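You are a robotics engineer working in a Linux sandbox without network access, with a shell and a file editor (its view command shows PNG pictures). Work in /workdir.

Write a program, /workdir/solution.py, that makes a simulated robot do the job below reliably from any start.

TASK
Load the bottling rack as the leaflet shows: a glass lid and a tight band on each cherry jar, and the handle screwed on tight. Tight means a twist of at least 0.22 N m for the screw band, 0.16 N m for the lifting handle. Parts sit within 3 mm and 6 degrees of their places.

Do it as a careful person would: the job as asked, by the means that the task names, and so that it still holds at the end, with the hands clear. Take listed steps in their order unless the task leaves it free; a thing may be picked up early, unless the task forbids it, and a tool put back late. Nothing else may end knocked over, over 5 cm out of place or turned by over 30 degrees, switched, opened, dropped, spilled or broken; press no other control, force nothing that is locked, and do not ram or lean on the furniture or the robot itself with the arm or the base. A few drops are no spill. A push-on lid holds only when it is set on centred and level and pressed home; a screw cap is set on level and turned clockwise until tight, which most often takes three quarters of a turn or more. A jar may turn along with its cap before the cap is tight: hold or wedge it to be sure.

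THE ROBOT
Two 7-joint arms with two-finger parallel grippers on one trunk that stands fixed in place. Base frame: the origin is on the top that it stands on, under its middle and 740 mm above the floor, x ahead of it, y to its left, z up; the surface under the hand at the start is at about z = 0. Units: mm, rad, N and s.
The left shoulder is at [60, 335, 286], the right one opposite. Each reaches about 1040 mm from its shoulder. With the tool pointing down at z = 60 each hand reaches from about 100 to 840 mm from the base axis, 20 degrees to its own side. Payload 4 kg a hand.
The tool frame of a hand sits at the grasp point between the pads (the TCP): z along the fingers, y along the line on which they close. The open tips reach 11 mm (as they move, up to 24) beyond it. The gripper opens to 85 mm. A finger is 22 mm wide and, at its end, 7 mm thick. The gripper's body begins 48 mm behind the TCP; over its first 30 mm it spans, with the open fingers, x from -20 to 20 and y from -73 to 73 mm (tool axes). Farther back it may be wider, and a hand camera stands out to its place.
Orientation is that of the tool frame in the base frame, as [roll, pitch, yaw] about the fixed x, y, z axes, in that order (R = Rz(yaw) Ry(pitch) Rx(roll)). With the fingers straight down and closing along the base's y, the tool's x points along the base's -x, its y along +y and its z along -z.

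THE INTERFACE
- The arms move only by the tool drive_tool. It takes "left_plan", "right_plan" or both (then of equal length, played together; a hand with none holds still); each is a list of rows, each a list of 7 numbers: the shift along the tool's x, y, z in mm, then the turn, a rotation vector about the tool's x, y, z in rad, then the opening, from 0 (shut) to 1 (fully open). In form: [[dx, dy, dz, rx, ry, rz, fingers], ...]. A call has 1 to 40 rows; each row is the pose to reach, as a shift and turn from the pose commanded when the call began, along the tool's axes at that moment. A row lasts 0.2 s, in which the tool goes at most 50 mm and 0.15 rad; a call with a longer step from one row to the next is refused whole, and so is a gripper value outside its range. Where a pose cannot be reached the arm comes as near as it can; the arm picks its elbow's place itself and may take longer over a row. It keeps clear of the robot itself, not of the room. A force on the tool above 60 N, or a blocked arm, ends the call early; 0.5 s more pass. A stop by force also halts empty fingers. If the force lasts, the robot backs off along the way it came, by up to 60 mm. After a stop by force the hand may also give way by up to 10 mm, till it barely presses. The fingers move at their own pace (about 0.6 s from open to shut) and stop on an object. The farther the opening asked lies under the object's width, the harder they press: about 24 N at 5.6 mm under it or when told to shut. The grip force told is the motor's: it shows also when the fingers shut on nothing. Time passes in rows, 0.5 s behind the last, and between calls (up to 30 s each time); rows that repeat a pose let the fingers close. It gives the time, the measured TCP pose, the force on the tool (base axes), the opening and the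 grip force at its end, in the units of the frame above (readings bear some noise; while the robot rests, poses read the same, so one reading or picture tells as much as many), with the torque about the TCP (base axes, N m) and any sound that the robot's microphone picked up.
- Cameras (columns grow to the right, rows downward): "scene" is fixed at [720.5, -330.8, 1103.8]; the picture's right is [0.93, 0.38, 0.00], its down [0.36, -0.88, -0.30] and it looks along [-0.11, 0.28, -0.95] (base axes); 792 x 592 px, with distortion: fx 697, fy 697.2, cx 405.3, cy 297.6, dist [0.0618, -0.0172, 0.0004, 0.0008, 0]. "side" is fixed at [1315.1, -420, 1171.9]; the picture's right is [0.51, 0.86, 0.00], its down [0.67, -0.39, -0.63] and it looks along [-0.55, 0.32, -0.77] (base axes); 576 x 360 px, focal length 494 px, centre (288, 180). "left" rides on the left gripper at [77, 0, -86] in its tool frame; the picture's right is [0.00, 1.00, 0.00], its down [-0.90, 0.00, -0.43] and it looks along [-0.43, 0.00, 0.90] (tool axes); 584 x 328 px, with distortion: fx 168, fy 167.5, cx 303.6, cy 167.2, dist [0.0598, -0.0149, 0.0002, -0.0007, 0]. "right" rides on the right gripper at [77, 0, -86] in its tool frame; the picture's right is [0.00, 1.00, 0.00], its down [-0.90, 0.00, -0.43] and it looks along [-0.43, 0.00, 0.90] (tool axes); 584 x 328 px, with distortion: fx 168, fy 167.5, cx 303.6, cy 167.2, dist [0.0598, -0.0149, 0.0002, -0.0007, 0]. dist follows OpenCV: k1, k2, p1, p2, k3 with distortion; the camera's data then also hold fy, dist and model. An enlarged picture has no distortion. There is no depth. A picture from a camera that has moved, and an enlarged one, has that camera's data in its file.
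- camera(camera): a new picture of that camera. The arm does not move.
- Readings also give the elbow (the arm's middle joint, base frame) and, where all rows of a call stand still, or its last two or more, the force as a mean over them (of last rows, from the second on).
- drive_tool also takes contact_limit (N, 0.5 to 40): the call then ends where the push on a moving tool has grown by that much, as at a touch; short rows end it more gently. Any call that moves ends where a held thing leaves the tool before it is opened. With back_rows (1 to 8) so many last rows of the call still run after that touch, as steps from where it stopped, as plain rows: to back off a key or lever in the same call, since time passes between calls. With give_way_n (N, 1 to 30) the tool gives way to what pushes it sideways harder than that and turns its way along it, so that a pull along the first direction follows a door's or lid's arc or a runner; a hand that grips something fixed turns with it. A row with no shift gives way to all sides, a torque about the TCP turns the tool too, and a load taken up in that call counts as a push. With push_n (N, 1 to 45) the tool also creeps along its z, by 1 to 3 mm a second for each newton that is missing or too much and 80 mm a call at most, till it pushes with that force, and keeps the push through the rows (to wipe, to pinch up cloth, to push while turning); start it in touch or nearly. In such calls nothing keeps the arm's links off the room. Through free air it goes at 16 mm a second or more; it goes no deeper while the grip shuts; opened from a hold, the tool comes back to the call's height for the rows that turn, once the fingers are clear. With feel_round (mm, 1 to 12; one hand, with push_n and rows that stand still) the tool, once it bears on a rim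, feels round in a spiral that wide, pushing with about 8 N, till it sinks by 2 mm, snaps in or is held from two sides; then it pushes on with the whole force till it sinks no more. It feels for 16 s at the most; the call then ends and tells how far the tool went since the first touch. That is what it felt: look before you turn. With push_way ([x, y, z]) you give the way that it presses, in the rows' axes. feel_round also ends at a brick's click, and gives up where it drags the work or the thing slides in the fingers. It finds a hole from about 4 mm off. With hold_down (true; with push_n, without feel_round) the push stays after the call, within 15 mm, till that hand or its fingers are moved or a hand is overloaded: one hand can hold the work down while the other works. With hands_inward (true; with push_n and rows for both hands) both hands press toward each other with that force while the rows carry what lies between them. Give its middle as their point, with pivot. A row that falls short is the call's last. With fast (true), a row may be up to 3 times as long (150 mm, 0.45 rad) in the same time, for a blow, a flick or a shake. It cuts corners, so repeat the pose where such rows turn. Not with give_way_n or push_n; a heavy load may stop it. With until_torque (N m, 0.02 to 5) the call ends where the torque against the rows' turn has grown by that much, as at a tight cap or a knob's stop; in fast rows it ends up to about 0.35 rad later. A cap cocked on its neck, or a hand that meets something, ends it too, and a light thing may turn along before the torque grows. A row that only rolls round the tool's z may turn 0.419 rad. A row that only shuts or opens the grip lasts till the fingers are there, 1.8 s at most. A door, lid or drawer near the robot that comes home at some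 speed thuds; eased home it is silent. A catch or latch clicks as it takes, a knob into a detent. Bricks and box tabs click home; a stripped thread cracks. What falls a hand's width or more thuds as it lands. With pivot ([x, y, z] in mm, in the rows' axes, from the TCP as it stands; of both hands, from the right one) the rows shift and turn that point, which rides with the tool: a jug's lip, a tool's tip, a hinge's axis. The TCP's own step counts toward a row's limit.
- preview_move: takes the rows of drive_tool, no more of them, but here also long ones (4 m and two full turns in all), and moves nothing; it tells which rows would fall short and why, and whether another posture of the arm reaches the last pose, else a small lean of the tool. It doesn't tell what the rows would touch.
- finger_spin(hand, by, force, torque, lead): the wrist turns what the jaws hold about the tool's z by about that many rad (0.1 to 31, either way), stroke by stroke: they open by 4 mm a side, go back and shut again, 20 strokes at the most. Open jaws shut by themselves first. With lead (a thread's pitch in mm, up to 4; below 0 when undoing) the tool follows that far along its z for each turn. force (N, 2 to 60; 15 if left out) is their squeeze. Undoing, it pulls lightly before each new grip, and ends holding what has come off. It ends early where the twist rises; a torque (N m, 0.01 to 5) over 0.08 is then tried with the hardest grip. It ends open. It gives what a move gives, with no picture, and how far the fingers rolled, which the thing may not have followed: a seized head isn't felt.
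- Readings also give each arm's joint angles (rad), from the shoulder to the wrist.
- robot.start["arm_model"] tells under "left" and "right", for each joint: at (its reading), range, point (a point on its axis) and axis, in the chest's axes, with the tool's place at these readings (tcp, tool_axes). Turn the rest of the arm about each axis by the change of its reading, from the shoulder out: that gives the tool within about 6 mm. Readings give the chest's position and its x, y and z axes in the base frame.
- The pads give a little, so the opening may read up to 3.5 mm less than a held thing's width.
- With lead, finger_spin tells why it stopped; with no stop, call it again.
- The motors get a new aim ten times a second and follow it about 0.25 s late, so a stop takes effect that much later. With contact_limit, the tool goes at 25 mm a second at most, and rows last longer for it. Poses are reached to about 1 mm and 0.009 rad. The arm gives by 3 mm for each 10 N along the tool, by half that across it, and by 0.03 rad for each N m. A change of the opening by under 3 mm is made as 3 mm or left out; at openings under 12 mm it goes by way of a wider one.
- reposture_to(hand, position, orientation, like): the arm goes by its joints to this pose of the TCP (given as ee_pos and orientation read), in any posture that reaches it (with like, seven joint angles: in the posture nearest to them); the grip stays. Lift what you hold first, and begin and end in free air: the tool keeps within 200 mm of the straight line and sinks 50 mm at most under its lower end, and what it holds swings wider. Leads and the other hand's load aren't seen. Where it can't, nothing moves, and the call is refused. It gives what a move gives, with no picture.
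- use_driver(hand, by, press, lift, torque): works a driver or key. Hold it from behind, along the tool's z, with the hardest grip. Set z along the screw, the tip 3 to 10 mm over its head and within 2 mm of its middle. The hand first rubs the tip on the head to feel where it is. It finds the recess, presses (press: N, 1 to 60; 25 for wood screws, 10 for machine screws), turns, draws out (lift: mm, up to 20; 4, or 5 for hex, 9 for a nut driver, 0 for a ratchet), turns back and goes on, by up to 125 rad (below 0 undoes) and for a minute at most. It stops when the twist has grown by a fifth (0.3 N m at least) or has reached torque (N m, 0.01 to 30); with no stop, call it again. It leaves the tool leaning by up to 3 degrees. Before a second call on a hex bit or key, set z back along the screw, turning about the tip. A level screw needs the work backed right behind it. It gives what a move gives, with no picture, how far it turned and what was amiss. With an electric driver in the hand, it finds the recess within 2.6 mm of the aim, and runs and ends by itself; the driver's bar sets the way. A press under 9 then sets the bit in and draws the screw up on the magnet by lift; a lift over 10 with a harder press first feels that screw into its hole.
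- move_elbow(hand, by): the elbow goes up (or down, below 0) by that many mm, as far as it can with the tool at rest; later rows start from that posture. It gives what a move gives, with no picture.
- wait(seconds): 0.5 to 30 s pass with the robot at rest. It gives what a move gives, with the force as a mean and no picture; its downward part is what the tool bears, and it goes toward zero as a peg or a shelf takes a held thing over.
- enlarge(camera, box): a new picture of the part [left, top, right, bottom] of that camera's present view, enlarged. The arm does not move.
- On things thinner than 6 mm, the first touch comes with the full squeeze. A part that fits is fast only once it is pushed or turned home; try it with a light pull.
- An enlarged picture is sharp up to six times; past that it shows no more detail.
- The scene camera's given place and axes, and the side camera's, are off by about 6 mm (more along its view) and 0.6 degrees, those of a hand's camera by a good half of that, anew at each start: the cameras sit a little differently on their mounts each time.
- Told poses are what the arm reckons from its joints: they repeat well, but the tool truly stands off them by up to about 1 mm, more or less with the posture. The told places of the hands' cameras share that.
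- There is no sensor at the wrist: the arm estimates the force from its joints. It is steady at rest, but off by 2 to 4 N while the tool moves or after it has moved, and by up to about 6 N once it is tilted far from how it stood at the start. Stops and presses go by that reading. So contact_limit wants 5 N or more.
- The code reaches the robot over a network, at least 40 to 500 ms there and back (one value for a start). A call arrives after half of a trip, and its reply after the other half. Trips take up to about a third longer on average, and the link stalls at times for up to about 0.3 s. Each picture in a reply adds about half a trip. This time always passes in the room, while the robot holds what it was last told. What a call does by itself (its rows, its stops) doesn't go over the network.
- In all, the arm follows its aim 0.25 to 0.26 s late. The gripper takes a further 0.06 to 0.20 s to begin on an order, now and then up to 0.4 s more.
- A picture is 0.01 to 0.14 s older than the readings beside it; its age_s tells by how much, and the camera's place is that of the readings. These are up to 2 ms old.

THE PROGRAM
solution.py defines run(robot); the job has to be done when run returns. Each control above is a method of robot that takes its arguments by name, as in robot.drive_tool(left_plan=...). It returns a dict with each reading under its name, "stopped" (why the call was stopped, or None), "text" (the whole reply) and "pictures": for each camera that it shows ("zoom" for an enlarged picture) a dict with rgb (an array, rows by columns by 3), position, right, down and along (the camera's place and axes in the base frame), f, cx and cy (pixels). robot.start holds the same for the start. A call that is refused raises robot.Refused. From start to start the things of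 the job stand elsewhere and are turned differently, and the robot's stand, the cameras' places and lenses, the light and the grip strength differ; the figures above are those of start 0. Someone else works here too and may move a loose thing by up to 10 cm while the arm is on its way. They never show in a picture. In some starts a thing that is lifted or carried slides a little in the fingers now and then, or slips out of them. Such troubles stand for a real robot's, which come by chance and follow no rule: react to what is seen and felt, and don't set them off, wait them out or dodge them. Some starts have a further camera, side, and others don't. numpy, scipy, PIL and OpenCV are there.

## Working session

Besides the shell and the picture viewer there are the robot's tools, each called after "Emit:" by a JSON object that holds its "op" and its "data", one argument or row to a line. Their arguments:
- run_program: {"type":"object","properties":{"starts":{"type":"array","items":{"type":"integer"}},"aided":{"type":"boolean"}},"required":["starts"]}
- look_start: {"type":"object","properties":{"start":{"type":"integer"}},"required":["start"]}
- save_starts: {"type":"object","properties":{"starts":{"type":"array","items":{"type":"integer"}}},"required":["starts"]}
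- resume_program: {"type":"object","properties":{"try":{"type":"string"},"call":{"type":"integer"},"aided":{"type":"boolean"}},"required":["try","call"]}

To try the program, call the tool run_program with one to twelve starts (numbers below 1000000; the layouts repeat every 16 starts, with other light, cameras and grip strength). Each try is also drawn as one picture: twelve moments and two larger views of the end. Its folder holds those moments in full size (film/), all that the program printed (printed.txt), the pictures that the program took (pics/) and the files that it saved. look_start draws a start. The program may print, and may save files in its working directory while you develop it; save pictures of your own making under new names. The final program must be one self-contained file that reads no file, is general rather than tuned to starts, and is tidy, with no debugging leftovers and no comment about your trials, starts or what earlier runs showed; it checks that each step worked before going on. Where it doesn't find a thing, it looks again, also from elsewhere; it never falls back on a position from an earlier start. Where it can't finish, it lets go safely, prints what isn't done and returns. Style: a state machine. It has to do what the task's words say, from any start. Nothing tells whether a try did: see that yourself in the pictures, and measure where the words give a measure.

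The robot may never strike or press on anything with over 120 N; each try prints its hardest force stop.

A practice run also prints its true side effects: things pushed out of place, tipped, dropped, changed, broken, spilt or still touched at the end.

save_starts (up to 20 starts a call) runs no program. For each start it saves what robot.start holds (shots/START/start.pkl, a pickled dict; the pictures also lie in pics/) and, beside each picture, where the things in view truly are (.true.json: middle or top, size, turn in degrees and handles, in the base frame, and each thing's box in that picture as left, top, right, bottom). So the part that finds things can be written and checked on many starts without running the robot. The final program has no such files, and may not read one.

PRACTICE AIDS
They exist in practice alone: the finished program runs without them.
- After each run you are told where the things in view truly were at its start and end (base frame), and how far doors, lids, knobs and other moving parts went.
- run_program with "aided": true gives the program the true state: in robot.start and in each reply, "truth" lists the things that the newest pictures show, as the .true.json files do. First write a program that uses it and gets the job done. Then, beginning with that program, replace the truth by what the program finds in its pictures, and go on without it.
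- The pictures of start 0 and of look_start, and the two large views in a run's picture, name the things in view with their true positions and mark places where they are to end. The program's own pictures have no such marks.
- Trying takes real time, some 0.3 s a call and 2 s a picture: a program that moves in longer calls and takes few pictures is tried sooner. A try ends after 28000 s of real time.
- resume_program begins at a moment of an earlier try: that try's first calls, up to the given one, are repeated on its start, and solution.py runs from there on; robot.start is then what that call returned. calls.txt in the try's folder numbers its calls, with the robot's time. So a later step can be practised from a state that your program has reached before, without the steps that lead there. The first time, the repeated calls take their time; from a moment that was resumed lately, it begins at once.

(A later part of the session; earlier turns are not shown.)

Emit:
{"op": "run_program", "data": {
  "starts": [48,50,52,53,54,55,56,61],
  "aided": true
}}

```text
start 48: the program ran to its end; ended at 856 s after 459 calls; force stops 0; side effects: none; picture: runs/021_start48/film.png
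truly, at the start (base frame, mm): bottling rack middle [430.0, -44.0, 22.0], turned 0.0 degrees; cherry jar middle [107.0, 71.0, 46.0], turned 56.0 degrees; glass seal lid middle [509.0, 102.0, 17.0], turned 84.0 degrees; cherry jar middle [399.0, 88.0, 46.0], turned 8.0 degrees; glass seal lid middle [476.0, -176.0, 14.0], turned 173.0 degrees; cherry jar middle [130.0, -84.0, 46.0], turned 0.0 degrees; glass seal lid middle [691.0, 86.0, 17.0], turned 85.0 degrees; cherry jar middle [240.0, -84.0, 46.0], turned 0.0 degrees; glass seal lid middle [670.0, 10.0, 17.0], turned 4.0 degrees; screw band middle [668.0, -119.0, 21.0], turned 0.0 degrees; screw band middle [799.0, 99.0, 20.0], turned 155.0 degrees; screw band middle [806.0, -9.0, 19.0], turned 99.0 degrees; screw band middle [756.0, -119.0, 21.0], turned 0.0 degrees; lifting handle middle [580.0, 71.0, 70.0], turned 0.0 degrees; bottling board middle [430.0, -24.0, 11.0], turned 0.0 degrees; bottling rack leaflet middle [773.0, 260.0, 133.0], turned 0.0 degrees
truly, at the end (base frame, mm): bottling rack middle [430.0, -44.0, 22.0], turned 0.0 degrees; cherry jar middle [473.0, 0.0, 53.0], turned 61.0 degrees; glass seal lid middle [387.0, -87.0, 90.0], turned 70.0 degrees; cherry jar middle [473.0, -86.0, 53.0], turned -1.0 degrees; glass seal lid middle [473.0, 0.0, 90.0], turned -172.0 degrees; cherry jar middle [387.0, -86.0, 53.0], turned 2.0 degrees; glass seal lid middle [386.0, 0.0, 90.0], turned 64.0 degrees; cherry jar middle [386.0, 0.0, 53.0], turned 0.0 degrees; glass seal lid middle [473.0, -86.0, 90.0], turned -5.0 degrees; screw band middle [386.0, 0.0, 88.0], turned 161.0 degrees; screw band middle [473.0, -86.0, 88.0], turned -31.0 degrees; screw band middle [473.0, 0.0, 88.0], turned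 -63.0 degrees; screw band middle [387.0, -86.0, 88.0], turned -165.0 degrees; lifting handle middle [430.0, -44.0, 82.0], turned 0.0 degrees
The rack is loaded.

start 50: the program ran to its end; ended at 734 s after 440 calls; force stops 0; side effects: none; picture: runs/021_start50/film.png
truly, at the start (base frame, mm): bottling rack middle [430.0, -44.0, 22.0], turned 0.0 degrees; cherry jar middle [143.0, 140.0, 42.0], turned 129.0 degrees; glass seal lid middle [465.0, 87.0, 17.0], turned -68.0 degrees; cherry jar middle [283.0, 36.0, 46.0], turned -120.0 degrees; glass seal lid middle [587.0, -58.0, 17.0], turned 20.0 degrees; cherry jar middle [130.0, -84.0, 46.0], turned 0.0 degrees; glass seal lid middle [678.0, 104.0, 17.0], turned -44.0 degrees; cherry jar middle [240.0, -84.0, 46.0], turned 0.0 degrees; glass seal lid middle [673.0, 8.0, 17.0], turned 173.0 degrees; screw band middle [668.0, -119.0, 21.0], turned 0.0 degrees; screw band middle [756.0, 71.0, 21.0], turned 0.0 degrees; screw band middle [786.0, -39.0, 21.0], turned 60.0 degrees; screw band middle [818.0, -164.0, 16.0], turned 173.0 degrees; lifting handle middle [580.0, 71.0, 70.0], turned 0.0 degrees; bottling board middle [430.0, -24.0, 11.0], turned 0.0 degrees
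truly, at the end (base frame, mm): bottling rack middle [430.0, -44.0, 22.0], turned 0.0 degrees; cherry jar middle [473.0, -1.0, 53.0], turned 122.0 degrees; glass seal lid middle [386.0, -86.0, 90.0], turned -62.0 degrees; cherry jar middle [472.0, -87.0, 53.0], turned -121.0 degrees; glass seal lid middle [387.0, -1.0, 90.0], turned 4.0 degrees; cherry jar middle [387.0, -87.0, 53.0], turned 0.0 degrees; glass seal lid middle [472.0, -86.0, 90.0], turned -62.0 degrees; cherry jar middle [387.0, -1.0, 53.0], turned 0.0 degrees; glass seal lid middle [472.0, -2.0, 90.0], turned 174.0 degrees; screw band middle [387.0, -1.0, 88.0], turned -167.0 degrees; screw band middle [387.0, -87.0, 88.0], turned 173.0 degrees; screw band middle [473.0, -1.0, 88.0], turned -123.0 degrees; screw band middle [472.0, -87.0, 88.0], turned -39.0 degrees; lifting handle middle [430.0, -44.0, 82.0], turned 0.0 degrees
The rack is loaded.

start 52: the program ran to its end; ended at 879 s after 512 calls; force stops 0; side effects: none; picture: runs/021_start52/film.png
truly, at the start (base frame, mm): bottling rack middle [430.0, -44.0, 22.0], turned 0.0 degrees; cherry jar middle [197.0, 120.0, 46.0], turned 43.0 degrees; glass seal lid middle [506.0, 137.0, 12.0], turned 106.0 degrees; cherry jar middle [331.0, 96.0, 46.0], turned 147.0 degrees; glass seal lid middle [481.0, -193.0, 7.0], turned -46.0 degrees; cherry jar middle [130.0, -84.0, 46.0], turned 0.0 degrees; glass seal lid middle [684.0, 105.0, 17.0], turned 7.0 degrees; cherry jar middle [240.0, -84.0, 46.0], turned 0.0 degrees; glass seal lid middle [668.0, -24.0, 17.0], turned 0.0 degrees; screw band middle [828.0, -102.0, 11.0], turned -82.0 degrees; screw band middle [747.0, 85.0, 21.0], turned 94.0 degrees; screw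 band middle [799.0, -12.0, 21.0], turned 150.0 degrees; screw band middle [756.0, -119.0, 21.0], turned 0.0 degrees; lifting handle middle [580.0, 71.0, 70.0], turned 0.0 degrees; bottling board middle [430.0, -24.0, 11.0], turned 0.0 degrees; bottling rack leaflet middle [800.0, 246.0, 133.0], turned 1.0 degrees
truly, at the end (base frame, mm): bottling rack middle [430.0, -44.0, 22.0], turned 0.0 degrees; cherry jar middle [473.0, -1.0, 53.0], turned 62.0 degrees; glass seal lid middle [387.0, -87.0, 90.0], turned 119.0 degrees; cherry jar middle [472.0, -87.0, 53.0], turned 121.0 degrees; glass seal lid middle [387.0, -1.0, 90.0], turned -59.0 degrees; cherry jar middle [387.0, -87.0, 53.0], turned 0.0 degrees; glass seal lid middle [473.0, -1.0, 90.0], turned 18.0 degrees; cherry jar middle [387.0, -1.0, 53.0], turned 2.0 degrees; glass seal lid middle [472.0, -87.0, 90.0], turned 14.0 degrees; screw band middle [473.0, -1.0, 88.0], turned 84.0 degrees; screw band middle [387.0, -87.0, 88.0], turned -109.0 degrees; screw band middle [472.0, -87.0, 88.0], turned -50.0 degrees; screw band middle [387.0, -1.0, 88.0], turned -180.0 degrees; lifting handle middle [430.0, -44.0, 82.0], turned 0.0 degrees
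The rack is loaded.

start 53: the program ran to its end; ended at 1271 s after 762 calls; force stops 0; side effects: none; picture: runs/021_start53/film.png
truly, at the start (base frame, mm): bottling rack middle [394.0, -42.0, 22.0], turned -78.0 degrees; cherry jar middle [137.0, 104.0, 46.0], turned 117.0 degrees; glass seal lid middle [325.0, 117.0, 17.0], turned -32.0 degrees; cherry jar middle [243.0, 70.0, 46.0], turned -103.0 degrees; glass seal lid middle [492.0, -211.0, 7.0], turned 93.0 degrees; cherry jar middle [130.0, -84.0, 46.0], turned 0.0 degrees; glass seal lid middle [663.0, 94.0, 17.0], turned -136.0 degrees; cherry jar middle [240.0, -84.0, 46.0], turned 0.0 degrees; glass seal lid middle [665.0, -5.0, 17.0], turned -51.0 degrees; screw band middle [668.0, -119.0, 21.0], turned 0.0 degrees; screw band middle [789.0, 50.0, 21.0], turned -11.0 degrees; screw band middle [756.0, -24.0, 21.0], turned 0.0 degrees; screw band middle [831.0, -117.0, 11.0], turned 85.0 degrees; lifting handle middle [580.0, 71.0, 70.0], turned 0.0 degrees; bottling board middle [430.0, -24.0, 11.0], turned 0.0 degrees
truly, at the end (base frame, mm): bottling rack middle [394.0, -42.0, 22.0], turned -78.0 degrees; cherry jar middle [137.0, 104.0, 46.0], turned 117.0 degrees; glass seal lid middle [325.0, 117.0, 17.0], turned -32.0 degrees; cherry jar middle [362.0, -93.0, 53.0], turned -78.0 degrees; glass seal lid middle [492.0, -211.0, 7.0], turned 93.0 degrees; cherry jar middle [445.0, -75.0, 53.0], turned 43.0 degrees; glass seal lid middle [663.0, 94.0, 17.0], turned -136.0 degrees; cherry jar middle [427.0, 10.0, 53.0], turned -18.0 degrees; glass seal lid middle [665.0, -5.0, 17.0], turned -51.0 degrees; screw band middle [668.0, -119.0, 21.0], turned 0.0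 degrees; screw band middle [789.0, 50.0, 21.0], turned -11.0 degrees; screw band middle [756.0, -24.0, 21.0], turned 0.0 degrees; screw band middle [831.0, -117.0, 11.0], turned 85.0 degrees; lifting handle middle [580.0, 71.0, 70.0], turned 0.0 degrees
Not done: 1 x jar not fitted; 4 x lid not fitted; 4 x band not fitted; 1 x handle not fitted

start 54: the program ran to its end; ended at 1036 s after 492 calls; force stops 0; side effects: none; picture: runs/021_start54/film.png
truly, at the start (base frame, mm): bottling rack middle [430.0, -44.0, 22.0], turned 0.0 degrees; cherry jar middle [136.0, 69.0, 46.0], turned 167.0 degrees; glass seal lid middle [601.0, -37.0, 17.0], turned -56.0 degrees; cherry jar middle [331.0, 108.0, 46.0], turned 159.0 degrees; glass seal lid middle [580.0, -119.0, 17.0], turned 0.0 degrees; cherry jar middle [130.0, -84.0, 46.0], turned 0.0 degrees; glass seal lid middle [668.0, 71.0, 17.0], turned 0.0 degrees; cherry jar middle [240.0, -84.0, 46.0], turned 0.0 degrees; glass seal lid middle [668.0, -24.0, 17.0], turned 0.0 degrees; screw band middle [668.0, -119.0, 21.0], turned 0.0 degrees; screw band middle [778.0, 74.0, 21.0], turned 21.0 degrees; screw band middle [781.0, -26.0, 21.0], turned 168.0 degrees; screw band middle [818.0, -148.0, 16.0], turned 100.0 degrees; lifting handle middle [580.0, 71.0, 70.0], turned 0.0 degrees; bottling board middle [430.0, -24.0, 11.0], turned 0.0 degrees
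truly, at the end (base frame, mm): bottling rack middle [430.0, -44.0, 22.0], turned 0.0 degrees; cherry jar middle [386.0, -86.0, 53.0], turned -180.0 degrees; glass seal lid middle [386.0, -87.0, 90.0], turned -50.0 degrees; cherry jar middle [472.0, -86.0, 53.0], turned -180.0 degrees; glass seal lid middle [386.0, -1.0, 90.0], turned 20.0 degrees; cherry jar middle [387.0, -1.0, 53.0], turned 0.0 degrees; glass seal lid middle [472.0, 0.0, 90.0], turned 1.0 degrees; cherry jar middle [473.0, 0.0, 53.0], turned 0.0 degrees; glass seal lid middle [472.0, -87.0, 90.0], turned -4.0 degrees; screw band middle [387.0, -1.0, 88.0], turned 174.0 degrees; screw band middle [472.0, -86.0, 88.0], turned -178.0 degrees; screw band middle [386.0, -86.0, 88.0], turned -29.0 degrees; screw band middle [473.0, 0.0, 88.0], turned -95.0 degrees; lifting handle middle [430.0, -44.0, 82.0], turned 0.0 degrees
The rack is loaded.

start 55: the program ran to its end; ended at 1023 s after 795 calls; force stops 0; side effects: none; picture: runs/021_start55/film.png
truly, at the start (base frame, mm): bottling rack middle [416.0, 31.0, 22.0], turned -87.0 degrees; cherry jar middle [177.0, 153.0, 40.0], turned 157.0 degrees; glass seal lid middle [555.0, -45.0, 17.0], turned 109.0 degrees; cherry jar middle [271.0, 56.0, 46.0], turned 68.0 degrees; glass seal lid middle [490.0, -186.0, 9.0], turned -141.0 degrees; cherry jar middle [130.0, -84.0, 46.0], turned 0.0 degrees; glass seal lid middle [678.0, 32.0, 17.0], turned -177.0 degrees; cherry jar middle [240.0, -84.0, 46.0], turned 0.0 degrees; glass seal lid middle [668.0, -24.0, 17.0], turned 0.0 degrees; screw band middle [668.0, -119.0, 21.0], turned 0.0 degrees; screw band middle [782.0, 76.0, 21.0], turned 155.0 degrees; screw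 band middle [755.0, -44.0, 21.0], turned -176.0 degrees; screw band middle [855.0, -129.0, 11.0], turned 113.0 degrees; lifting handle middle [580.0, 71.0, 70.0], turned 0.0 degrees; bottling board middle [430.0, -24.0, 11.0], turned 0.0 degrees; bottling rack leaflet middle [805.0, 243.0, 133.0], turned -2.0 degrees
truly, at the end (base frame, mm): bottling rack middle [416.0, 31.0, 22.0], turned -87.0 degrees; cherry jar middle [457.0, 76.0, 53.0], turned 152.0 degrees; glass seal lid middle [371.0, 72.0, 90.0], turned 110.0 degrees; cherry jar middle [461.0, -10.0, 53.0], turned 93.0 degrees; glass seal lid middle [457.0, 76.0, 90.0], turned -124.0 degrees; cherry jar middle [376.0, -14.0, 53.0], turned -27.0 degrees; glass seal lid middle [375.0, -14.0, 90.0], turned 169.0 degrees; cherry jar middle [372.0, 72.0, 53.0], turned -27.0 degrees; glass seal lid middle [461.0, -10.0, 90.0], turned 19.0 degrees; screw band middle [668.0, -119.0, 21.0], turned 0.0 degrees; screw band middle [782.0, 76.0, 21.0], turned 155.0 degrees; screw band middle [755.0, -44.0, 21.0], turned -176.0 degrees; screw band middle [855.0, -129.0, 11.0], turned 113.0 degrees; lifting handle middle [580.0, 71.0, 70.0], turned 0.0 degrees
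Not done: 4 x band not fitted; 1 x handle not fitted

start 56: the program ran to its end; ended at 1031 s after 556 calls; force stops 0; side effects: none; picture: runs/021_start56/film.png
truly, at the start (base frame, mm): bottling rack middle [306.0, 220.0, 22.0], turned -90.0 degrees; cherry jar middle [425.0, 502.0, 46.0], turned 39.0 degrees; glass seal lid middle [494.0, 280.0, 7.0], turned 160.0 degrees; cherry jar middle [446.0, 189.0, 46.0], turned -166.0 degrees; glass seal lid middle [184.0, 146.0, 17.0], turned 28.0 degrees; cherry jar middle [266.0, 520.0, 46.0], turned -90.0 degrees; glass seal lid middle [421.0, -18.0, 17.0], turned -90.0 degrees; cherry jar middle [266.0, 410.0, 46.0], turned -90.0 degrees; glass seal lid middle [317.0, -51.0, 17.0], turned 100.0 degrees; screw band middle [231.0, -18.0, 21.0], turned -90.0 degrees; screw band middle [440.0, -106.0, 21.0], turned 127.0 degrees; screw band middle [320.0, -165.0, 17.0], turned -122.0 degrees; screw band middle [211.0, -181.0, 11.0], turned 122.0 degrees; lifting handle middle [421.0, 70.0, 70.0], turned -90.0 degrees; bottling rack leaflet middle [610.0, -155.0, 133.0], turned -88.0 degrees; bottling board middle [326.0, 220.0, 11.0], turned -90.0 degrees
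truly, at the end (base frame, mm): bottling rack middle [306.0, 220.0, 22.0], turned -90.0 degrees; cherry jar middle [349.0, 177.0, 53.0], turned 30.0 degrees; glass seal lid middle [263.0, 178.0, 90.0], turned 169.0 degrees; cherry jar middle [263.0, 264.0, 53.0], turned -148.0 degrees; glass seal lid middle [349.0, 264.0, 90.0], turned 31.0 degrees; cherry jar middle [263.0, 178.0, 53.0], turned -90.0 degrees; glass seal lid middle [263.0, 263.0, 90.0], turned -73.0 degrees; cherry jar middle [349.0, 263.0, 53.0], turned -92.0 degrees; glass seal lid middle [349.0, 177.0, 90.0], turned 106.0 degrees; screw band middle [349.0, 263.0, 88.0], turned 79.0 degrees; screw band middle [263.0, 264.0, 88.0], turned -76.0 degrees; screw band middle [263.0, 178.0, 88.0], turned 31.0 degrees; screw band middle [349.0, 177.0, 88.0], turned -53.0 degrees; lifting handle middle [306.0, 220.0, 82.0], turned -90.0 degrees
The rack is loaded.

start 61: the program ran to its end; ended at 1014 s after 546 calls; force stops 0; side effects: none; picture: runs/021_start61/film.png
truly, at the start (base frame, mm): bottling rack middle [430.0, -44.0, 22.0], turned 0.0 degrees; cherry jar middle [120.0, 40.0, 46.0], turned -90.0 degrees; glass seal lid middle [575.0, 9.0, 17.0], turned 142.0 degrees; cherry jar middle [315.0, 88.0, 46.0], turned -99.0 degrees; glass seal lid middle [487.0, -183.0, 12.0], turned 86.0 degrees; cherry jar middle [130.0, -84.0, 46.0], turned 0.0 degrees; glass seal lid middle [673.0, 51.0, 17.0], turned -7.0 degrees; cherry jar middle [240.0, -84.0, 46.0], turned 0.0 degrees; glass seal lid middle [698.0, -32.0, 17.0], turned 86.0 degrees; screw band middle [668.0, -119.0, 21.0], turned 0.0 degrees; screw band middle [756.0, 103.0, 21.0], turned -28.0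 degrees; screw band middle [799.0, -49.0, 21.0], turned -96.0 degrees; screw band middle [820.0, -139.0, 16.0], turned -151.0 degrees; lifting handle middle [580.0, 71.0, 70.0], turned 0.0 degrees; bottling board middle [430.0, -24.0, 11.0], turned 0.0 degrees
truly, at the end (base frame, mm): bottling rack middle [430.0, -44.0, 22.0], turned 0.0 degrees; cherry jar middle [473.0, 0.0, 53.0], turned -119.0 degrees; glass seal lid middle [387.0, -88.0, 90.0], turned 92.0 degrees; cherry jar middle [472.0, -87.0, 53.0], turned -122.0 degrees; glass seal lid middle [473.0, -1.0, 90.0], turned 90.0 degrees; cherry jar middle [387.0, 0.0, 53.0], turned -1.0 degrees; glass seal lid middle [387.0, 0.0, 90.0], turned -11.0 degrees; cherry jar middle [387.0, -87.0, 53.0], turned 0.0 degrees; glass seal lid middle [472.0, -87.0, 90.0], turned 106.0 degrees; screw band middle [387.0, 0.0, 88.0], turned 166.0 degrees; screw band middle [387.0, -87.0, 88.0], turned 154.0 degrees; screw band middle [473.0, 0.0, 88.0], turned 68.0 degrees; screw band middle [472.0, -87.0, 88.0], turned 33.0 degrees; lifting handle middle [430.0, -44.0, 82.0], turned 0.0 degrees
The rack is loaded.
```

```bash
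cd /workdir; python3 dev/sum.py 021 14
```

```text
== start48 [846 + moves 17 staged 4 examined 0 | The rack is loaded.
  111 ~ look #62 lid 0.69 moved 2.0 tilt 36 err [-1.5 -3.1 2.1] tilt 36/31 yaw 0.0
  241 ~ held #107 0.37 slid [-0.2 1.2 1.1] 1 err [0.4 3.7 0.1] tilt 1/4 yaw -0.2
  243 ~ held #109 0.37 slid [0 -0.3 -0 ] 0 err [-0.1 2.7 0.4] tilt 0/4 yaw 0.1
  246 the handle stands +7 mm from its seat
== start50 [728 + moves 17 staged 4 examined 0 | The rack is loaded.
== start52 [874 + moves 19 staged 5 examined 2 | The rack is loaded.
  43 approach: the jar is not where it was
  47 ~ examine #41 jar at [285 -126 46.]: ['1.24'] err [-0.2 0.5 0.4] tilt 0/0 yaw -0.1 missing 0
  120 carry:  row 13 (left hand): the held thing left the tool
  124 ~ examine #82 lid at [620 -59 17.]: ['1.03'] err [0.6 0.6 -0.9] tilt 0/0 yaw 0.0 missing 0
== start53 [1267  moves 4 staged 0 examined 1 | Not done: 1 x jar not fitted; 4 x lid not fitted; 4 x band not fitted; 1 x handle not fitted
  45 grasp: the jar is not where it was
  49 ~ examine #42 jar at [191 -16 46.]: ['1.20'] err [-0.5 1.2 1.2] tilt 0/0 yaw 0.7 missing 0
== start54 [1030  moves 16 staged 3 examined 4 | The rack is loaded.
  3 ~ search #9 stacks [0, 0, 0, 0, 0] loose j j j j b b b b16 l l l l h rack [423.3 -54.2 10 ] 0 board [425.1 -35.9]
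  13 approach: the jar is not where it was
  17 ~ examine #32 jar at [264 41 46.]: ['1.21'] err [-1 0.7 0.9] tilt 0/0 yaw -0.4 missing 0
  20 ~ examine #38 handle at [469 382 30.]: ['0.44'] err [-85.9 316.3 -84.7] tilt 92/0 yaw 34.3 missing 1
  21 ~ examine #40 handle at [429 -43 55.]: ['0.36'] err [-131.9 -44 -28.8] tilt 95/0 yaw -23.9 missing 1
  22 ~ examine #42 handle at [580 73 70.]: ['1.02'] err [-0.1 0.1 -0.2] tilt 0/0 yaw 0.4 missing 0
== start55 [1019  moves 10 staged 2 examined 0 | Not done: 4 x band not fitted; 1 x handle not fitted
== start56 [1025  moves 17 staged 3 examined 4 | The rack is loaded.
  181 choose: no lid is in sight and in reach
  187 ~ examine #78 lid at [-85 14 7.]: [] missing 1
  190 ~ examine #79 lid at [-85 14 7.]: ['0.27'] err [-357.2 -144.1 -84 ] tilt 61/0 yaw 0.0 missing 1
  191 ~ examine #81 lid at [318 -52 17.]: ['1.08'] err [0.1 0.1 -1.4] tilt 0/0 yaw 0.0 missing 0
  232 grasp: the band is not where it was
  236 ~ examine #106 band at [351 -97 20.]: ['1.49'] err [0 -0 -0.8] tilt 0/0 yaw 0.0 missing 0
== start61 [1008  moves 21 staged 6 examined 2 | The rack is loaded.
  47 carry:  row 3 (left hand): the held thing left the tool
  51 ~ examine #42 jar at [240 -86 46.]: ['1.09'] err [-0.6 0.1 0.7] tilt 0/0 yaw -0.0 missing 0
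  62 carry:  row 9 (left hand): the held thing left the tool
  66 ~ examine #55 jar at [311 -43 46.]: ['1.16'] err [-0.7 -0 -0.2] tilt 0/0 yaw -0.5 missing 0
  266 ~ look #129 band 1.60 moved 3.4 tilt 14 err [0.3 -2.7 -1.9] tilt 14/13 yaw 0.0
  268 ~ look #130 band 1.72 moved 0.7 tilt 14 err [0.2 -2.9 -1.3] tilt 14/13 yaw 0.0
  271 ~ held #131 0.79 slid [-0.5 -0.5 0.5] 0 err [-1.6 -3.7 -2.1] tilt 1/2 yaw 0.0
  274 ~ look #132 band 1.54 moved 3.6 tilt 1 err [-0.6 -2.8 -3.5] tilt 1/0 yaw 0.0
```

```bash
cd /workdir; tail -n +50 runs/021_start53/log.txt | cut -c1-190 | head -24; echo ...; tail -n 6 runs/021_start53/log.txt | cut -c1-190; echo; grep -n 'choose' runs/021_start55/log.txt | sed -n '14,22p' | cut -c1-190; tail -n 8 runs/021_start55/log.txt | cut -c1-190; echo; sed -n '172,184p' runs/021_start56/log.txt | cut -c1-190
```

```text
    ~ end #44 stacks [0, 0, 1, 1, 0] loose j b b b b l l l l h j rack [393.3 -41.3  10.9] 103 board [429.  -22.7]
[193 +31 cpu 16.6] search 
[224 +0 cpu 0.2] choose left jar at [192. -14.  11.] tilt 0 -> 1 [361. -93.  18.] pitch 0 cost 0.5
    ~ look #44 jar 1.27 moved 1.4 tilt 0 err [-0.8  1.  -0.2] tilt 0/0 yaw 0.4
[224 +20 cpu 0.3] approach z 149.2 w 62.3 F [-0.  1. -0.] Tz 0.05 q [ 1.1  0.4 -0.2  2.   0.1  0.8 -1.7]
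    ~ look #45 jar 1.26 moved 0.3 tilt 0 err [-1.   0.8 -0.2] tilt 0/0 yaw 0.5
[244 +9 cpu 0.2] grasp z 53.8 w 50.2 F [1. 0. 2.] Tz -0.08 q [ 1.1  0.6 -0.1  2.1  0.1  0.5 -1.7]
[252 +5 cpu 0.0] carry z 113.7 w 50.2 F [ 1.  2. -2.] Tz -0.06 q [ 0.9  0.7 -0.   1.5  0.   0.9 -1.7]
    ~ held #46 0.55 slid [ 0.1 -0.2  0.7] 0 err [-0.9  0.2  0.4] tilt 0/0 yaw 0.2
    ~ seat #47 ['1.01'] jar [ 0. -0.] err [-1.2  1.4  0.9] tilt 0/0 yaw 1.0
    ~ held #48 0.60 slid [ 0.1 -0.   0.1] 0 err [-1.7 -0.1  0.1] tilt 0/0 yaw 0.6
    ~ seat #49 ['0.90'] jar [-0. -0.] err [-1.6  1.2  0.9] tilt 0/0 yaw 0.8
    ~ proud -0.9
[257 +9 cpu 1.7] set_in z 60.4 w 50.2 F [0. 2. 4.] Tz 0.02 q [ 0.9  0.8 -0.   1.6  0.   0.8 -1.7]
    ~ placed #50 True 1.27 err [-1.9  0.5 -0.1] tilt 1/0 yaw 0.8
[266 +4 cpu 0.1] let_go z 152.4 w 62.3 F [ 0.  1. -0.] Tz -0.08 q [ 0.9  0.6 -0.   1.5  0.   1.  -1.7]
[270 +0 cpu 0.2] choose right jar at [133. 103.  10.] tilt 0 -> 0 [341.  -8.  18.] pitch 0 cost 2.4
[270 +9 cpu 0.0] approach z 358.9 w 85.1 F [ 0. -1. -0.] Tz 0.08 q [-0.6  0.  -0.   1.7  0.   1.4 -0. ]
[280 +0 cpu 0.2] choose right jar at [133. 103.  10.] tilt 0 -> 0 [341.  -8.  18.] pitch 0 cost 2.4
[280 +5 cpu 0.0] approach z 358.9 w 85.1 F [ 0. -1. -0.] Tz 0.08 q [-0.6  0.  -0.   1.7  0.   1.4 -0. ]
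[284 +0 cpu 0.1] choose right jar at [133. 103.  10.] tilt 0 -> 0 [341.  -8.  18.] pitch 0 cost 2.4
[284 +5 cpu 0.0] approach z 358.9 w 85.1 F [ 0. -1. -0.] Tz 0.08 q [-0.6  0.  -0.   1.7  0.   1.4 -0. ]
[289 +0 cpu 0.1] choose right jar at [133. 103.  10.] tilt 0 -> 0 [341.  -8.  18.] pitch 0 cost 2.4
[289 +5 cpu 0.0] approach z 358.9 w 85.1 F [ 0. -1. -0.] Tz 0.09 q [-0.6  0.  -0.   1.7  0.   1.4 -0. ]
...
[1257 +0 cpu 0.2] choose right jar at [133. 103.  10.] tilt 0 -> 0 [341.  -8.  18.] pitch 0 cost 2.4
[1257 +5 cpu 0.0] approach z 358.9 w 85.1 F [-0. -2. -1.] Tz 0.09 q [-0.6  0.  -0.   1.7  0.   1.4 -0. ]
[1262 +0 cpu 0.1] choose right jar at [133. 103.  10.] tilt 0 -> 0 [341.  -8.  18.] pitch 0 cost 2.4
[1262 +5 cpu 0.0] approach z 358.9 w 85.1 F [-0. -2. -1.] Tz 0.09 q [-0.6  0.  -0.   1.7  0.   1.4 -0. ]
Not done: 1 x jar not fitted; 4 x lid not fitted; 4 x band not fitted; 1 x handle not fitted
[1267 +4 cpu 0.0] finish z 358.9 w 85.1 F [-0. -2. -1.] Tz 0.09 q [-0.6  0.  -0.   1.7  0.   1.4 -0. ]

128:[295 +0 cpu 0.2] choose left lid at [667. -27.  10.] tilt 0 -> 2 [460. -10.  84.] pitch 0 cost 2.2
140:[314 +0 cpu 0.1] choose right band at [ 666. -121.   10.] tilt 0 -> 0 [370.  72.  86.] pitch 0 cost 1.6
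142:[321 +0 cpu 0.1] choose right band at [ 666. -121.   10.] tilt 0 -> 0 [370.  72.  86.] pitch 0 cost 1.6
144:[325 +0 cpu 0.1] choose right band at [ 666. -121.   10.] tilt 0 -> 0 [370.  72.  86.] pitch 0 cost 1.6
146:[328 +0 cpu 0.1] choose right band at [ 666. -121.   10.] tilt 0 -> 0 [370.  72.  86.] pitch 0 cost 1.6
148:[332 +0 cpu 0.1] choose right band at [ 666. -121.   10.] tilt 0 -> 0 [370.  72.  86.] pitch 0 cost 1.6
150:[336 +0 cpu 0.1] choose right band at [ 666. -121.   10.] tilt 0 -> 0 [370.  72.  86.] pitch 0 cost 1.6
152:[340 +0 cpu 0.1] choose right band at [ 666. -121.   10.] tilt 0 -> 0 [370.  72.  86.] pitch 0 cost 1.6
154:[343 +0 cpu 0.1] choose right band at [ 666. -121.   10.] tilt 0 -> 0 [370.  72.  86.] pitch 0 cost 1.6
[1008 +0 cpu 0.1] choose right band at [ 666. -121.   10.] tilt 0 -> 0 [370.  72.  86.] pitch 0 cost 1.6
[1008 +4 cpu 0.0] approach z 358.9 w 85.1 F [ 3. -1.  0.] Tz -0.10 q [-0.9  0.  -0.3  1.6  0.   1.5 -0. ]
[1012 +0 cpu 0.1] choose right band at [ 666. -121.   10.] tilt 0 -> 0 [370.  72.  86.] pitch 0 cost 1.6
[1012 +4 cpu 0.0] approach z 358.9 w 85.1 F [ 3. -1.  0.] Tz -0.12 q [-0.9  0.  -0.3  1.6  0.   1.5 -0. ]
[1016 +0 cpu 0.1] choose right band at [ 666. -121.   10.] tilt 0 -> 0 [370.  72.  86.] pitch 0 cost 1.6
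[1016 +4 cpu 0.0] approach z 358.9 w 85.1 F [ 3. -1.  1.] Tz -0.10 q [-0.9  0.  -0.3  1.6  0.   1.5 -0. ]
Not done: 4 x band not fitted; 1 x handle not fitted
[1019 +4 cpu 0.0] finish z 358.9 w 85.1 F [ 3. -1.  0.] Tz -0.12 q [-0.9  0.  -0.3  1.6  0.   1.5 -0. ]

    | preview_move left hand would fall short: row 16, 17, 18, 19, 20, 21, 22, 23, 24, 25, 26, 27, 28, 29, 30, 31, 32, 33, 34 (row 16: the arm would meet the robot's body; short by 18.0 mm a
    | preview_move left hand would fall short: row 16, 17, 18, 19, 20, 21, 22, 23, 24, 25, 26, 27, 28, 29, 30, 31, 32, 33, 34, 35, 36 (row 16: the arm would meet the robot's body; short by 1
    | preview_move left hand would fall short: row 16, 17, 18, 19, 20, 21, 22, 23, 24, 25, 26, 27, 28, 29, 30, 31, 32, 33, 34, 35, 36, 37 (row 16: the arm would meet the robot's body; short 
    | preview_move left hand would fall short: row 16, 17, 18, 19, 20, 21, 22, 23, 24, 25, 26, 27, 28, 29, 30, 31, 32, 33, 34 (row 16: the arm would meet the robot's body; short by 18.0 mm a
    | preview_move left hand would fall short: row 16, 17, 18, 19, 20, 21, 22, 23, 24, 25, 26, 27, 28, 29, 30, 31, 32, 33, 34 (row 16: the arm would meet the robot's body; short by 18.0 mm a
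    | preview_move left hand would fall short: row 16, 17, 18, 19, 20, 21, 22, 23, 24, 25, 26, 27, 28, 29, 30, 31, 32, 33, 34 (row 16: the arm would meet the robot's body; short by 18.0 mm a
    | preview_move left hand would fall short: row 16, 17, 18, 19, 20, 21, 22, 23, 24, 25, 26, 27, 28, 29, 30, 31, 32, 33, 34, 35 (row 16: the arm would meet the robot's body; short by 18.0 
    | preview_move left hand would fall short: row 16, 17, 18, 19, 20, 21, 22, 23, 24, 25, 26, 27, 28, 29, 30, 31, 32, 33, 34, 35 (row 16: the arm would meet the robot's body; short by 18.0 
[373 +0 cpu 5.3] choose 
choose: no lid is in sight and in reach
[373 +0 cpu 0.0] recover 
    ~ survey #69 stacks [2, 2, 1, 2, 0] loose b15 b b b h rack [306.  220.   10.4] 90 board [326.1 220. ]
[373 +23 cpu 15.9] survey 
```

```bash
cd /workdir; grep -n -v 'preview_move' runs/021_start56/log.txt | sed -n '118,175p' | cut -c1-170 | grep -v -e '~ held' -e '~ seat' -e '~ proud' -e '~ look'; grep -n preview_move runs/021_start56/log.txt | sed 's/row [0-9, ]*(/(/' | cut -c1-150 | awk -F: '{print $2,$3,$4,$5}' | sort | uniq -c | sort -rn | head
```

```text
118:[340 +0 cpu 0.1] choose left lid at [494. 280.   0.] tilt 0 -> 1 [264. 177.  83.] pitch 0 cost 5.8
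119:[340 +9 cpu 0.1] approach z 360.1 w 85.2 F [ 0. -2.  0.] Tz 0.07 q [-0.5  0.   0.1  1.7  0.   1.5  0. ]
120:[350 +0 cpu 0.1] choose left lid at [494. 280.   0.] tilt 0 -> 1 [264. 177.  83.] pitch 0 cost 5.8
122:[350 +5 cpu 0.4] approach z 81.0 w 55.2 F [ 0. -2.  1.] Tz -0.08 q [-0.   0.6 -0.2  1.8  0.1  0.7 -0.3]
124:[355 +6 cpu 0.3] grasp z 27.1 w 42.4 F [ 0.  0. -0.] Tz -0.09 q [ 0.   0.7 -0.1  1.9  0.2  0.5 -0.3]
125:[361 +5 cpu 0.0] carry z 125.1 w 42.4 F [ 0. -2.  1.] Tz 0.04 q [ 0.5  0.2 -0.1  2.4  0.1  0.6 -1. ]
129:[366 +4 cpu 0.4] set_in z 109.8 w 42.4 F [0. 0. 2.] Tz -0.14 q [ 0.5  0.2 -0.1  2.4  0.1  0.5 -1. ]
130:    ~ placed #68 True 0.87 err [0.6 0.6 0.3] tilt 1/0 yaw 0.0
131:[370 +3 cpu 0.1] let_go z 164.3 w 55.2 F [ 1. -1. -0.] Tz -0.21 q [ 0.5  0.1 -0.2  2.3  0.   0.7 -0.9]
180:[373 +0 cpu 5.3] choose 
181:choose: no lid is in sight and in reach
182:[373 +0 cpu 0.0] recover 
183:    ~ survey #69 stacks [2, 2, 1, 2, 0] loose b15 b b b h rack [306.  220.   10.4] 90 board [326.1 220. ]
184:[373 +23 cpu 15.9] survey 
187:    ~ examine #78 lid at [-85.  14.   7.]: []  missing 1
190:    ~ examine #79 lid at [-85.  14.   7.]: ['0.27'] err [-357.2 -144.1  -84. ] tilt 61/0 yaw 0.0 missing 1
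191:    ~ examine #81 lid at [318. -52.  17.]: ['1.08'] err [ 0.1  0.1 -1.4] tilt 0/0 yaw 0.0 missing 0
192:    ~ end #83 stacks [2, 2, 1, 2, 0] loose b15 b b b h l rack [306.  220.   10.4] 90 board [326.1 220. ]
193:[397 +67 cpu 11.8] search 
194:[464 +0 cpu 0.1] choose left lid at [317. -51.   9.] tilt 0 -> 2 [349. 177.  83.] pitch 0 cost 0.7
196:[464 +8 cpu 0.1] approach z 90.2 w 55.2 F [ 0. -1.  1.] Tz -0.02 q [ 0.5  0.8 -0.8  1.7  0.7  0.9 -1.7]
198:[471 +6 cpu 0.1] grasp z 36.8 w 42.4 F [ 0. -1.  0.] Tz -0.08 q [ 0.5  0.9 -0.8  1.8  0.8  0.8 -1.8]
199:[477 +5 cpu 0.0] carry z 125.3 w 42.4 F [ 2. -1.  0.] Tz -0.08 q [-0.3  0.5 -1.   2.1  0.6  0.8 -1.4]
203:[482 +4 cpu 0.4] set_in z 110.0 w 42.4 F [1. 0. 2.] Tz -0.05 q [-0.2  0.6 -1.   2.2  0.7  0.8 -1.5]
204:    ~ placed #87 True 0.78 err [ 0.7  0.  -0.2] tilt 1/0 yaw 0.0
205:[487 +3 cpu 0.1] let_go z 162.7 w 55.2 F [ 1. -1.  1.] Tz -0.05 q [-0.3  0.5 -1.1  2.1  0.5  0.9 -1.3]
206:[490 +0 cpu 0.2] choose left band at [232. -19.   9.] tilt 0 -> 3 [349. 264.  86.] pitch 0 cost 1.6
208:[490 +4 cpu 0.3] approach z 95.0 w 64.4 F [-0.  1.  1.] Tz -0.19 q [ 0.5  0.7 -0.8  2.   0.7  0.8 -2.1]
210:[493 +6 cpu 0.1] grasp z 35.7 w 51.6 F [ 1. -0.  0.] Tz 0.01 q [ 0.6  0.8 -0.7  2.   0.8  0.6 -2.2]
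211:[499 +6 cpu 0.0] carry z 137.7 w 51.6 F [ 1. -1.  2.] Tz 0.05 q [-0.6  0.5 -1.1  2.2  0.6  0.8 -1.2]
217:[505 +7 cpu 0.8] set_in z 111.1 w 51.6 F [0. 1. 1.] Tz -0.12 q [-0.5  0.5 -1.   2.2  0.7  0.7 -1.2]
218:[512 +28 cpu 0.1] screw z 105.4 w 51.6 F [ 0. -1.  1.] Tz -0.11 q [-0.4  0.4 -0.7  2.3  0.5  0.6 -0.5]
219:    | finger_spin fingers rolled: 0.314
220:    | finger_spin stopped: the twist at the wrist rose to the torque asked for
221:[540 +13 cpu 0.0] tighten z 105.2 w 64.0 F [ 1. -0.  1.] Tz -0.12 q [-0.4  0.5 -0.9  2.3  0.6  0.7 -0.1]
222:    ~ placed #94 True 1.52 err [-0.2  0.8 -0.6] tilt 1/0 yaw 0.0
223:[553 +2 cpu 0.1] let_go z 166.0 w 64.0 F [ 0. -0.  1.] Tz -0.24 q [-0.6  0.3 -1.   2.2  0.4  0.8  0.1]
224:[555 +0 cpu 0.1] choose right band at [ 441. -106.   10.] tilt 1 -> 0 [263. 263.  86.] pitch 0 cost 1.7
225:[555 +8 cpu 0.0] approach z 357.5 w 85.2 F [ 0.  2. -0.] Tz -0.09 q [-0.7  0.  -0.1  1.7  0.   1.4 -0. ]
226:[562 +0 cpu 0.1] choose right band at [ 441. -106.   10.] tilt 1 -> 0 [263. 263.  86.] pitch 0 cost 1.7
     10     | preview_move left hand would fall short  (row 17  the arm would meet the robot's body; short by 13.0 mm and 0.105 rad; another posture of th 
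      5     | preview_move left hand would fall short  (row 14  the arm would meet the robot's body; short by 9.0 mm and 0.052 rad; another posture  
      4     | preview_move left hand would fall short  (row 16  the arm would meet the robot's body; short by 18.0 mm and 0.157 rad; another posture 
      4     | preview_move left hand would fall short  (row 15  the arm would meet the robot's body; short by 12.0 mm and 0.087 rad; another posture of  
      3     | preview_move left hand would fall short  (row 16  the arm would meet the robot's body; short by 18.0 mm and 0.157 rad; another pos 
      3     | preview_move left hand would fall short  (row 16  the arm would meet the robot's body; short by 18.0 mm and 0.157 rad; another 
      3     | preview_move left hand would fall short  (row 15  the arm would meet the robot's body; short by 26.0 mm and 0.209 rad; another posture of  
      3     | preview_move left hand would fall short  (row 14  the arm would meet the robot's body; short by 9.0 mm and 0.052 rad; another post 
      3     | preview_move left hand would fall short  (row 14  the arm would meet the robot's body; short by 25.0 mm and 0.157 rad; another posture 
      2     | preview_move left hand would fall short  (row 16  the arm would meet the robot's body; short by 18.0 mm and 0.157 rad; ano 
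```

```bash
cd /workdir; sed -n '228,256p' runs/021_start48/log.txt | cut -c1-170; echo; sed -n '1,24p' runs/021_start54/log.txt | cut -c1-170; cat dev/record.py | head -70
```

```text
[663 +5 cpu 0.4] set_in z 113.0 w 51.3 F [-2.  2.  6.] Tz 0.02 q [ 0.7  0.8 -0.1  1.2  0.1  1.1 -1.1]
[668 +31 cpu 0.1] screw z 104.3 w 50.8 F [ 0. -1.  0.] Tz 0.18 q [ 0.3  1.1 -1.2  1.2  1.   1.4 -0.5]
    | finger_spin fingers rolled: 0.192
    | finger_spin stopped: the twist at the wrist rose to the torque asked for
[699 +12 cpu 0.0] tighten z 103.5 w 64.4 F [0. 0. 0.] Tz 0.07 q [ 0.3  1.1 -1.2  1.2  1.   1.4 -0.2]
    ~ placed #104 True 1.60 err [-0.4  0.1  0.6] tilt 1/0 yaw 0.0
[711 +2 cpu 0.1] let_go z 162.6 w 64.4 F [-1.  0.  1.] Tz 0.08 q [ 0.3  1.1 -1.2  1.1  1.   1.5 -0.1]
[712 +0 cpu 0.1] choose left handle at [579.  72.  10.] tilt 0 -> 4 [429. -44.  27.] pitch 0 cost 0.5
    ~ look #105 handle 1.11 moved 1.0 tilt 0 err [-0.4  0.  -0. ] tilt 0/0 yaw -0.0
[712 +5 cpu 0.3] approach z 199.7 w 30.4 F [-0. -1.  0.] Tz 0.11 q [ 0.   0.9 -1.   1.1  0.8  1.4 -0.9]
    ~ look #106 handle 1.26 moved 0.8 tilt 0 err [-0.1 -0.2  0.4] tilt 0/0 yaw 0.1
[717 +6 cpu 0.2] grasp z 132.1 w 17.7 F [ 0. -1.  1.] Tz 0.04 q [ 0.   1.  -1.   1.2  0.8  1.3 -1. ]
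[724 +6 cpu 0.0] carry z 178.4 w 17.7 F [ 1. -0. -0.] Tz 0.08 q [ 0.3  0.9 -1.   1.4  0.7  1.3 -1.3]
    ~ held #107 0.37 slid [-0.2  1.2  1.1] 1 err [0.4 3.7 0.1] tilt 1/4 yaw -0.2
    ~ seat #108 ['1.33'] jar [0. 0.] err [-0.3  0.1  0. ] tilt 0/0 yaw 0.1
    ~ held #109 0.37 slid [ 0.  -0.3 -0. ] 0 err [-0.1  2.7  0.4] tilt 0/4 yaw 0.1
    ~ seat #110 ['1.30'] jar [ 0. -0.] err [-0.7 -0.2  0. ] tilt 0/0 yaw 0.0
    ~ proud 7.0
the handle stands +7 mm from its seat
    ~ held #111 0.44 slid [-2.4 -2.4  0.6] 2 err [-0.2 -0.1  0.8] tilt 2/2 yaw -0.3
    ~ seat #112 ['1.30'] jar [-0.  0.] err [-0.7 -0.1  0. ] tilt 0/0 yaw 0.1
    ~ proud 0.6
[729 +15 cpu 1.2] set_in z 148.3 w 17.7 F [0. 2. 0.] Tz 0.02 q [ 0.3  0.9 -1.   1.4  0.8  1.2 -1.4]
[744 +95 cpu 0.4] screw z 144.5 w 17.7 F [-2.  1.  1.] Tz 0.14 q [ 0.5  0.7 -0.5  1.4  0.4  1.1  1.4]
    | drive_tool stopped: stopped in row 12 (left hand): the torque grew by the amount asked; the commanded pose is now the measured one
[839 +5 cpu 0.0] tighten z 144.4 w 18.3 F [-1.  0.  2.] Tz 0.64 q [ 0.4  0.8 -0.7  1.4  0.5  1.1  2. ]
    ~ placed #113 True 1.26 err [ 0.8  0.1 -0.6] tilt 0/0 yaw 0.2
[844 +3 cpu 0.1] let_go z 213.9 w 29.6 F [ 1. -0.  0.] Tz -0.01 q [ 0.4  0.7 -0.7  1.3  0.5  1.3  2. ]
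[846 +0 cpu 0.0] choose 

    ~ survey #0 stacks [0, 0, 0, 0, 0] loose j j j j b b b b16 l l l l rack [423.3 -54.2  10. ] 0 board [425.1 -35.9]
[0 +21 cpu 24.3] survey 
    ~ search #9 stacks [0, 0, 0, 0, 0] loose j j j j b b b b16 l l l l h rack [423.3 -54.2  10. ] 0 board [425.1 -35.9]
    ~ end #18 stacks [0, 0, 0, 0, 0] loose j j j j b b b b16 l l l l h rack [423.3 -54.2  10. ] 0 board [425.1 -35.9]
[21 +0 cpu 10.9] search 
[21 +0 cpu 0.2] choose right jar at [324.  97.  10.] tilt 0 -> 3 [467. -97.  17.] pitch 0 cost 1.8
    ~ calib #18 err [-0.6  1.2  0. ] tilt 0/0 yaw 0.2 stacks [0, 0, 0, 0, 0] loose j j j j b b b b15 l l l l h rack [429.4 -42.8  10. ] 0 board [428.6 -23. ]
[21 +60 cpu 5.0] approach z 130.0 w 85.3 F [-0.  1. -0.] Tz 0.07 q [-0.1  0.8 -1.2  1.8  0.9  1.1  1.2]
[81 +0 cpu 0.1] choose right jar at [330. 109.  10.] tilt 0 -> 3 [473. -86.  17.] pitch 0 cost 0.3
    * t 89 cherry jar now at [265.0, 40.0, 46.0] tilt 0 tools [array([329., 513., 360.]), array([328., 111., 148.])]
    ~ look #22 FAILED ['0.05', '0.09']
[81 +8 cpu 1.1] approach z 148.3 w 61.9 F [ 0.  1. -0.] Tz 0.06 q [ 0.5  0.9 -1.1  1.5  0.9  1.3  1.1]
approach: the jar is not where it was
[89 +0 cpu 0.0] recover 
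    ~ survey #23 stacks [0, 0, 0, 0, 0] loose j j j b b b b15 l l l l rack [429.4 -42.8  10. ] 0 board [428.6 -23. ]
[89 +12 cpu 7.7] survey 
    ~ examine #32 jar at [264.  41.  46.]: ['1.21'] err [-1.   0.7  0.9] tilt 0/0 yaw -0.4 missing 0
    ~ calib #34 err [0.1 0.3 0. ] tilt 0/0 yaw 0.3 stacks [0, 0, 0, 0, 0] loose j j j b b b b15 l l l l j rack [430.1 -43.7  10. ] 0 board [428.6 -23. ]
    * t 192 bottling rack leaflet now at [854.0, 265.0, 133.0] tilt 0 tools [array([469., 383., 195.]), array([ 329., -513.,  359.])]
    ~ examine #38 handle at [469. 382.  30.]: ['0.44'] err [-85.9 316.3 -84.7] tilt 92/0 yaw 34.3 missing 1
    ~ examine #40 handle at [429. -43.  55.]: ['0.36'] err [-131.9  -44.   -28.8] tilt 95/0 yaw -23.9 missing 1
    ~ examine #42 handle at [580.  73.  70.]: ['1.02'] err [-0.1  0.1 -0.2] tilt 0/0 yaw 0.4 missing 0
    ~ end #44 stacks [0, 0, 0, 0, 0] loose j j j b b b b15 l l l l j h rack [430.1 -43.7  10. ] 0 board [428.6 -23. ]
[101 +181 cpu 196.9] search 

# ---- development only: records pictures and compares what is found with the truth
import pickle
_REC = []; _CTX = {}
def _truth(link):
    try: return true_things(link.readings['truth']) if 'truth' in link.readings else None
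    except Exception: return None
def _err(link, kind, pose):
    T = _truth(link); T = [t for t in T or [] if t.kind is kind]
    if not T or pose is None: return ''
    t = min(T, key=lambda t: norm(middle(kind, t.pose) - middle(kind, pose)))
    h = 0 if kind.round or tilt(t.pose) > .7 else np.degrees(wrapped(heading(pose) - heading(t.pose), TAU / max(kind.sides, 2)))
    return 'err %s tilt %.0f/%.0f yaw %.1f' % ((middle(kind, pose) - middle(kind, t.pose)).round(1), np.degrees(tilt(pose)), np.degrees(tilt(t.pose)), h)
_enl = Camera.enlarged
def _enlarged(self, centre, share):
    p = _enl(self, centre, share); w = _CTX['eyes'].world; d = self.link.readings['pictures']['zoom']
    _REC.append(dict(_CTX['meta'], cam=self.name, t=self.link.readings['t'], truth=self.link.readings.get('truth'), pic={k: v for k, v in d.items() if k != 'rgb'}, tool=self.carrier,
                     width=self.arm.width if self.arm else None, mount=self.mount.pose, screens=p.screens, stacks=[[k.name for k in s] for s in w.stacks],
                     joints={a.side: a.joints for a in self.arms}, world=[(t.kind.name, t.pose.copy()) for t in [w.board, w.leaflet, w.rack] + w.loose if t]))
    pickle.dump(_REC, open('record.pkl', 'wb')); return p
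Camera.enlarged = _enlarged
_SC = []; _PO = []
def _scored(owner, name):
    f = getattr(owner, name) if owner else globals()[name]
    def g(*a, **k):
        r = f(*a, **k); _SC.append('%.2f' % r[0]); _PO[:] = [r[1]]; return r
    setattr(owner, name, g) if owner else globals().__setitem__(name, g)
_scored(Finder, 'near'); _scored(Finder, 'seated'); _scored(Finder, 'fallen'); _scored(None, 'find_in_hand'); _scored(None, 'fitted')
def _watched(name, tag, meta, report):
    f = getattr(Eyes, name)
    def g(self, *a, **k):
        _CTX.update(eyes=self, meta=dict(meta(self, *a), tag=tag)); _SC.clear(); _PO[:] = [None]; n = len(_REC)
        try: r = f(self, *a, **k)
        except Setback: print('    ~', tag, '#%d' % n, 'FAILED', _SC[-2:]); raise
        print('    ~', tag, '#%d' % n, report(self, self.scene.link, r, *a)); return r
    setattr(Eyes, name, g)
def _world(e, L, r, *a):
    w = e.world; T = _truth(L); s = 'stacks %s loose %s' % ([len(x) for x in w.stacks], ' '.join(t.kind.name[0] + ('%.0f' % np.degrees(tilt(t.pose)) if tilt(t.pose) > FLAT else '') for t in w.loose))
    if w.rack: s += ' rack %s %.0f' % (w.rack.pose[:3, 3].round(1), np.degrees(heading(w.rack.pose)))
    if w.board: s += ' board %s' % w.board.pose[:2, 3].round(1)
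    return s + (' NO LEAFLET' if not w.leaflet else '')
_watched('survey', 'survey', lambda e: {}, _world)
_watched('search', 'search', lambda e, arm: {}, _world)
_watched('end_search', 'end', lambda e: {}, _world)
_watched('examine', 'examine', lambda e, arm, kind, point, v: dict(kind=kind.name, centre=point), lambda e, L, r, arm, kind, point, v: '%s at %s: %s %s missing %d' % (kind.name, point.round(), _SC[-1:], _err(L, kind, _PO[0]), e.world.missing(kind)))
_watched('calibrate', 'calib', lambda e, arm, v: {}, lambda e, L, r, arm, v: _err(L, RACK, e.world.rack.pose) + ' ' + _world(e, L, r))
_watched('look_at', 'look', lambda e, arm, t, reach: dict(kind=t.kind.name, guess=t.pose.copy(), reach=reach), lambda e, L, r, arm, t, reach: '%s %s moved %.1f tilt %.0f %s' % (t.kind.name, _SC[-1], norm(t.pose[:3, 3] - _CTX['meta']['guess'][:3, 3]), np.degrees(tilt(t.pose)), _err(L, t.kind, t.pose)))
_watched('look_in_hand', 'held', lambda e, arm, k, hold: dict(kind=k.name, guess=arm.pose @ inv(hold)), lambda e, L, r, arm, k, hold: '%s FAILED' % _SC[-1] if r is None else '%s slid %s %.0f %s' % (_SC[-1], ((arm.pose @ inv(r) - arm.pose @ inv(hold))[:3, 3]).round(1), np.degrees(tilt(r @ inv(hold))), _err(L, k, arm.pose @ inv(r))))
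_watched('look_at_seat', 'seat', lambda e, arm, held, place: dict(kind=held.kind.name, place=place, guess=held.pose), lambda e, L, r, arm, held, place: '%s jar %s %s' % (_SC, (inv(e.world.seat(place, 0)) @ r)[:2, 3].round(1), _err(L, JAR, r @ shift(z=JAR.home - held.kind.seat)) if held.kind.round else _err(L, RACK, e.world.rack.pose)))
_watched('seated', 'placed', lambda e, arm, kind, place: dict(kind=kind.name, place=place), lambda e, L, r, arm, kind, place: '%s %s %s' % (r is not None, _SC[-1], _err(L, kind, _PO[0])))
_lower = Job.lower
def _lowered(self, beyond):
    r = _lower(self, beyond); print('    ~ proud %.1f' % r); return r
Job.lower = _lowered
```

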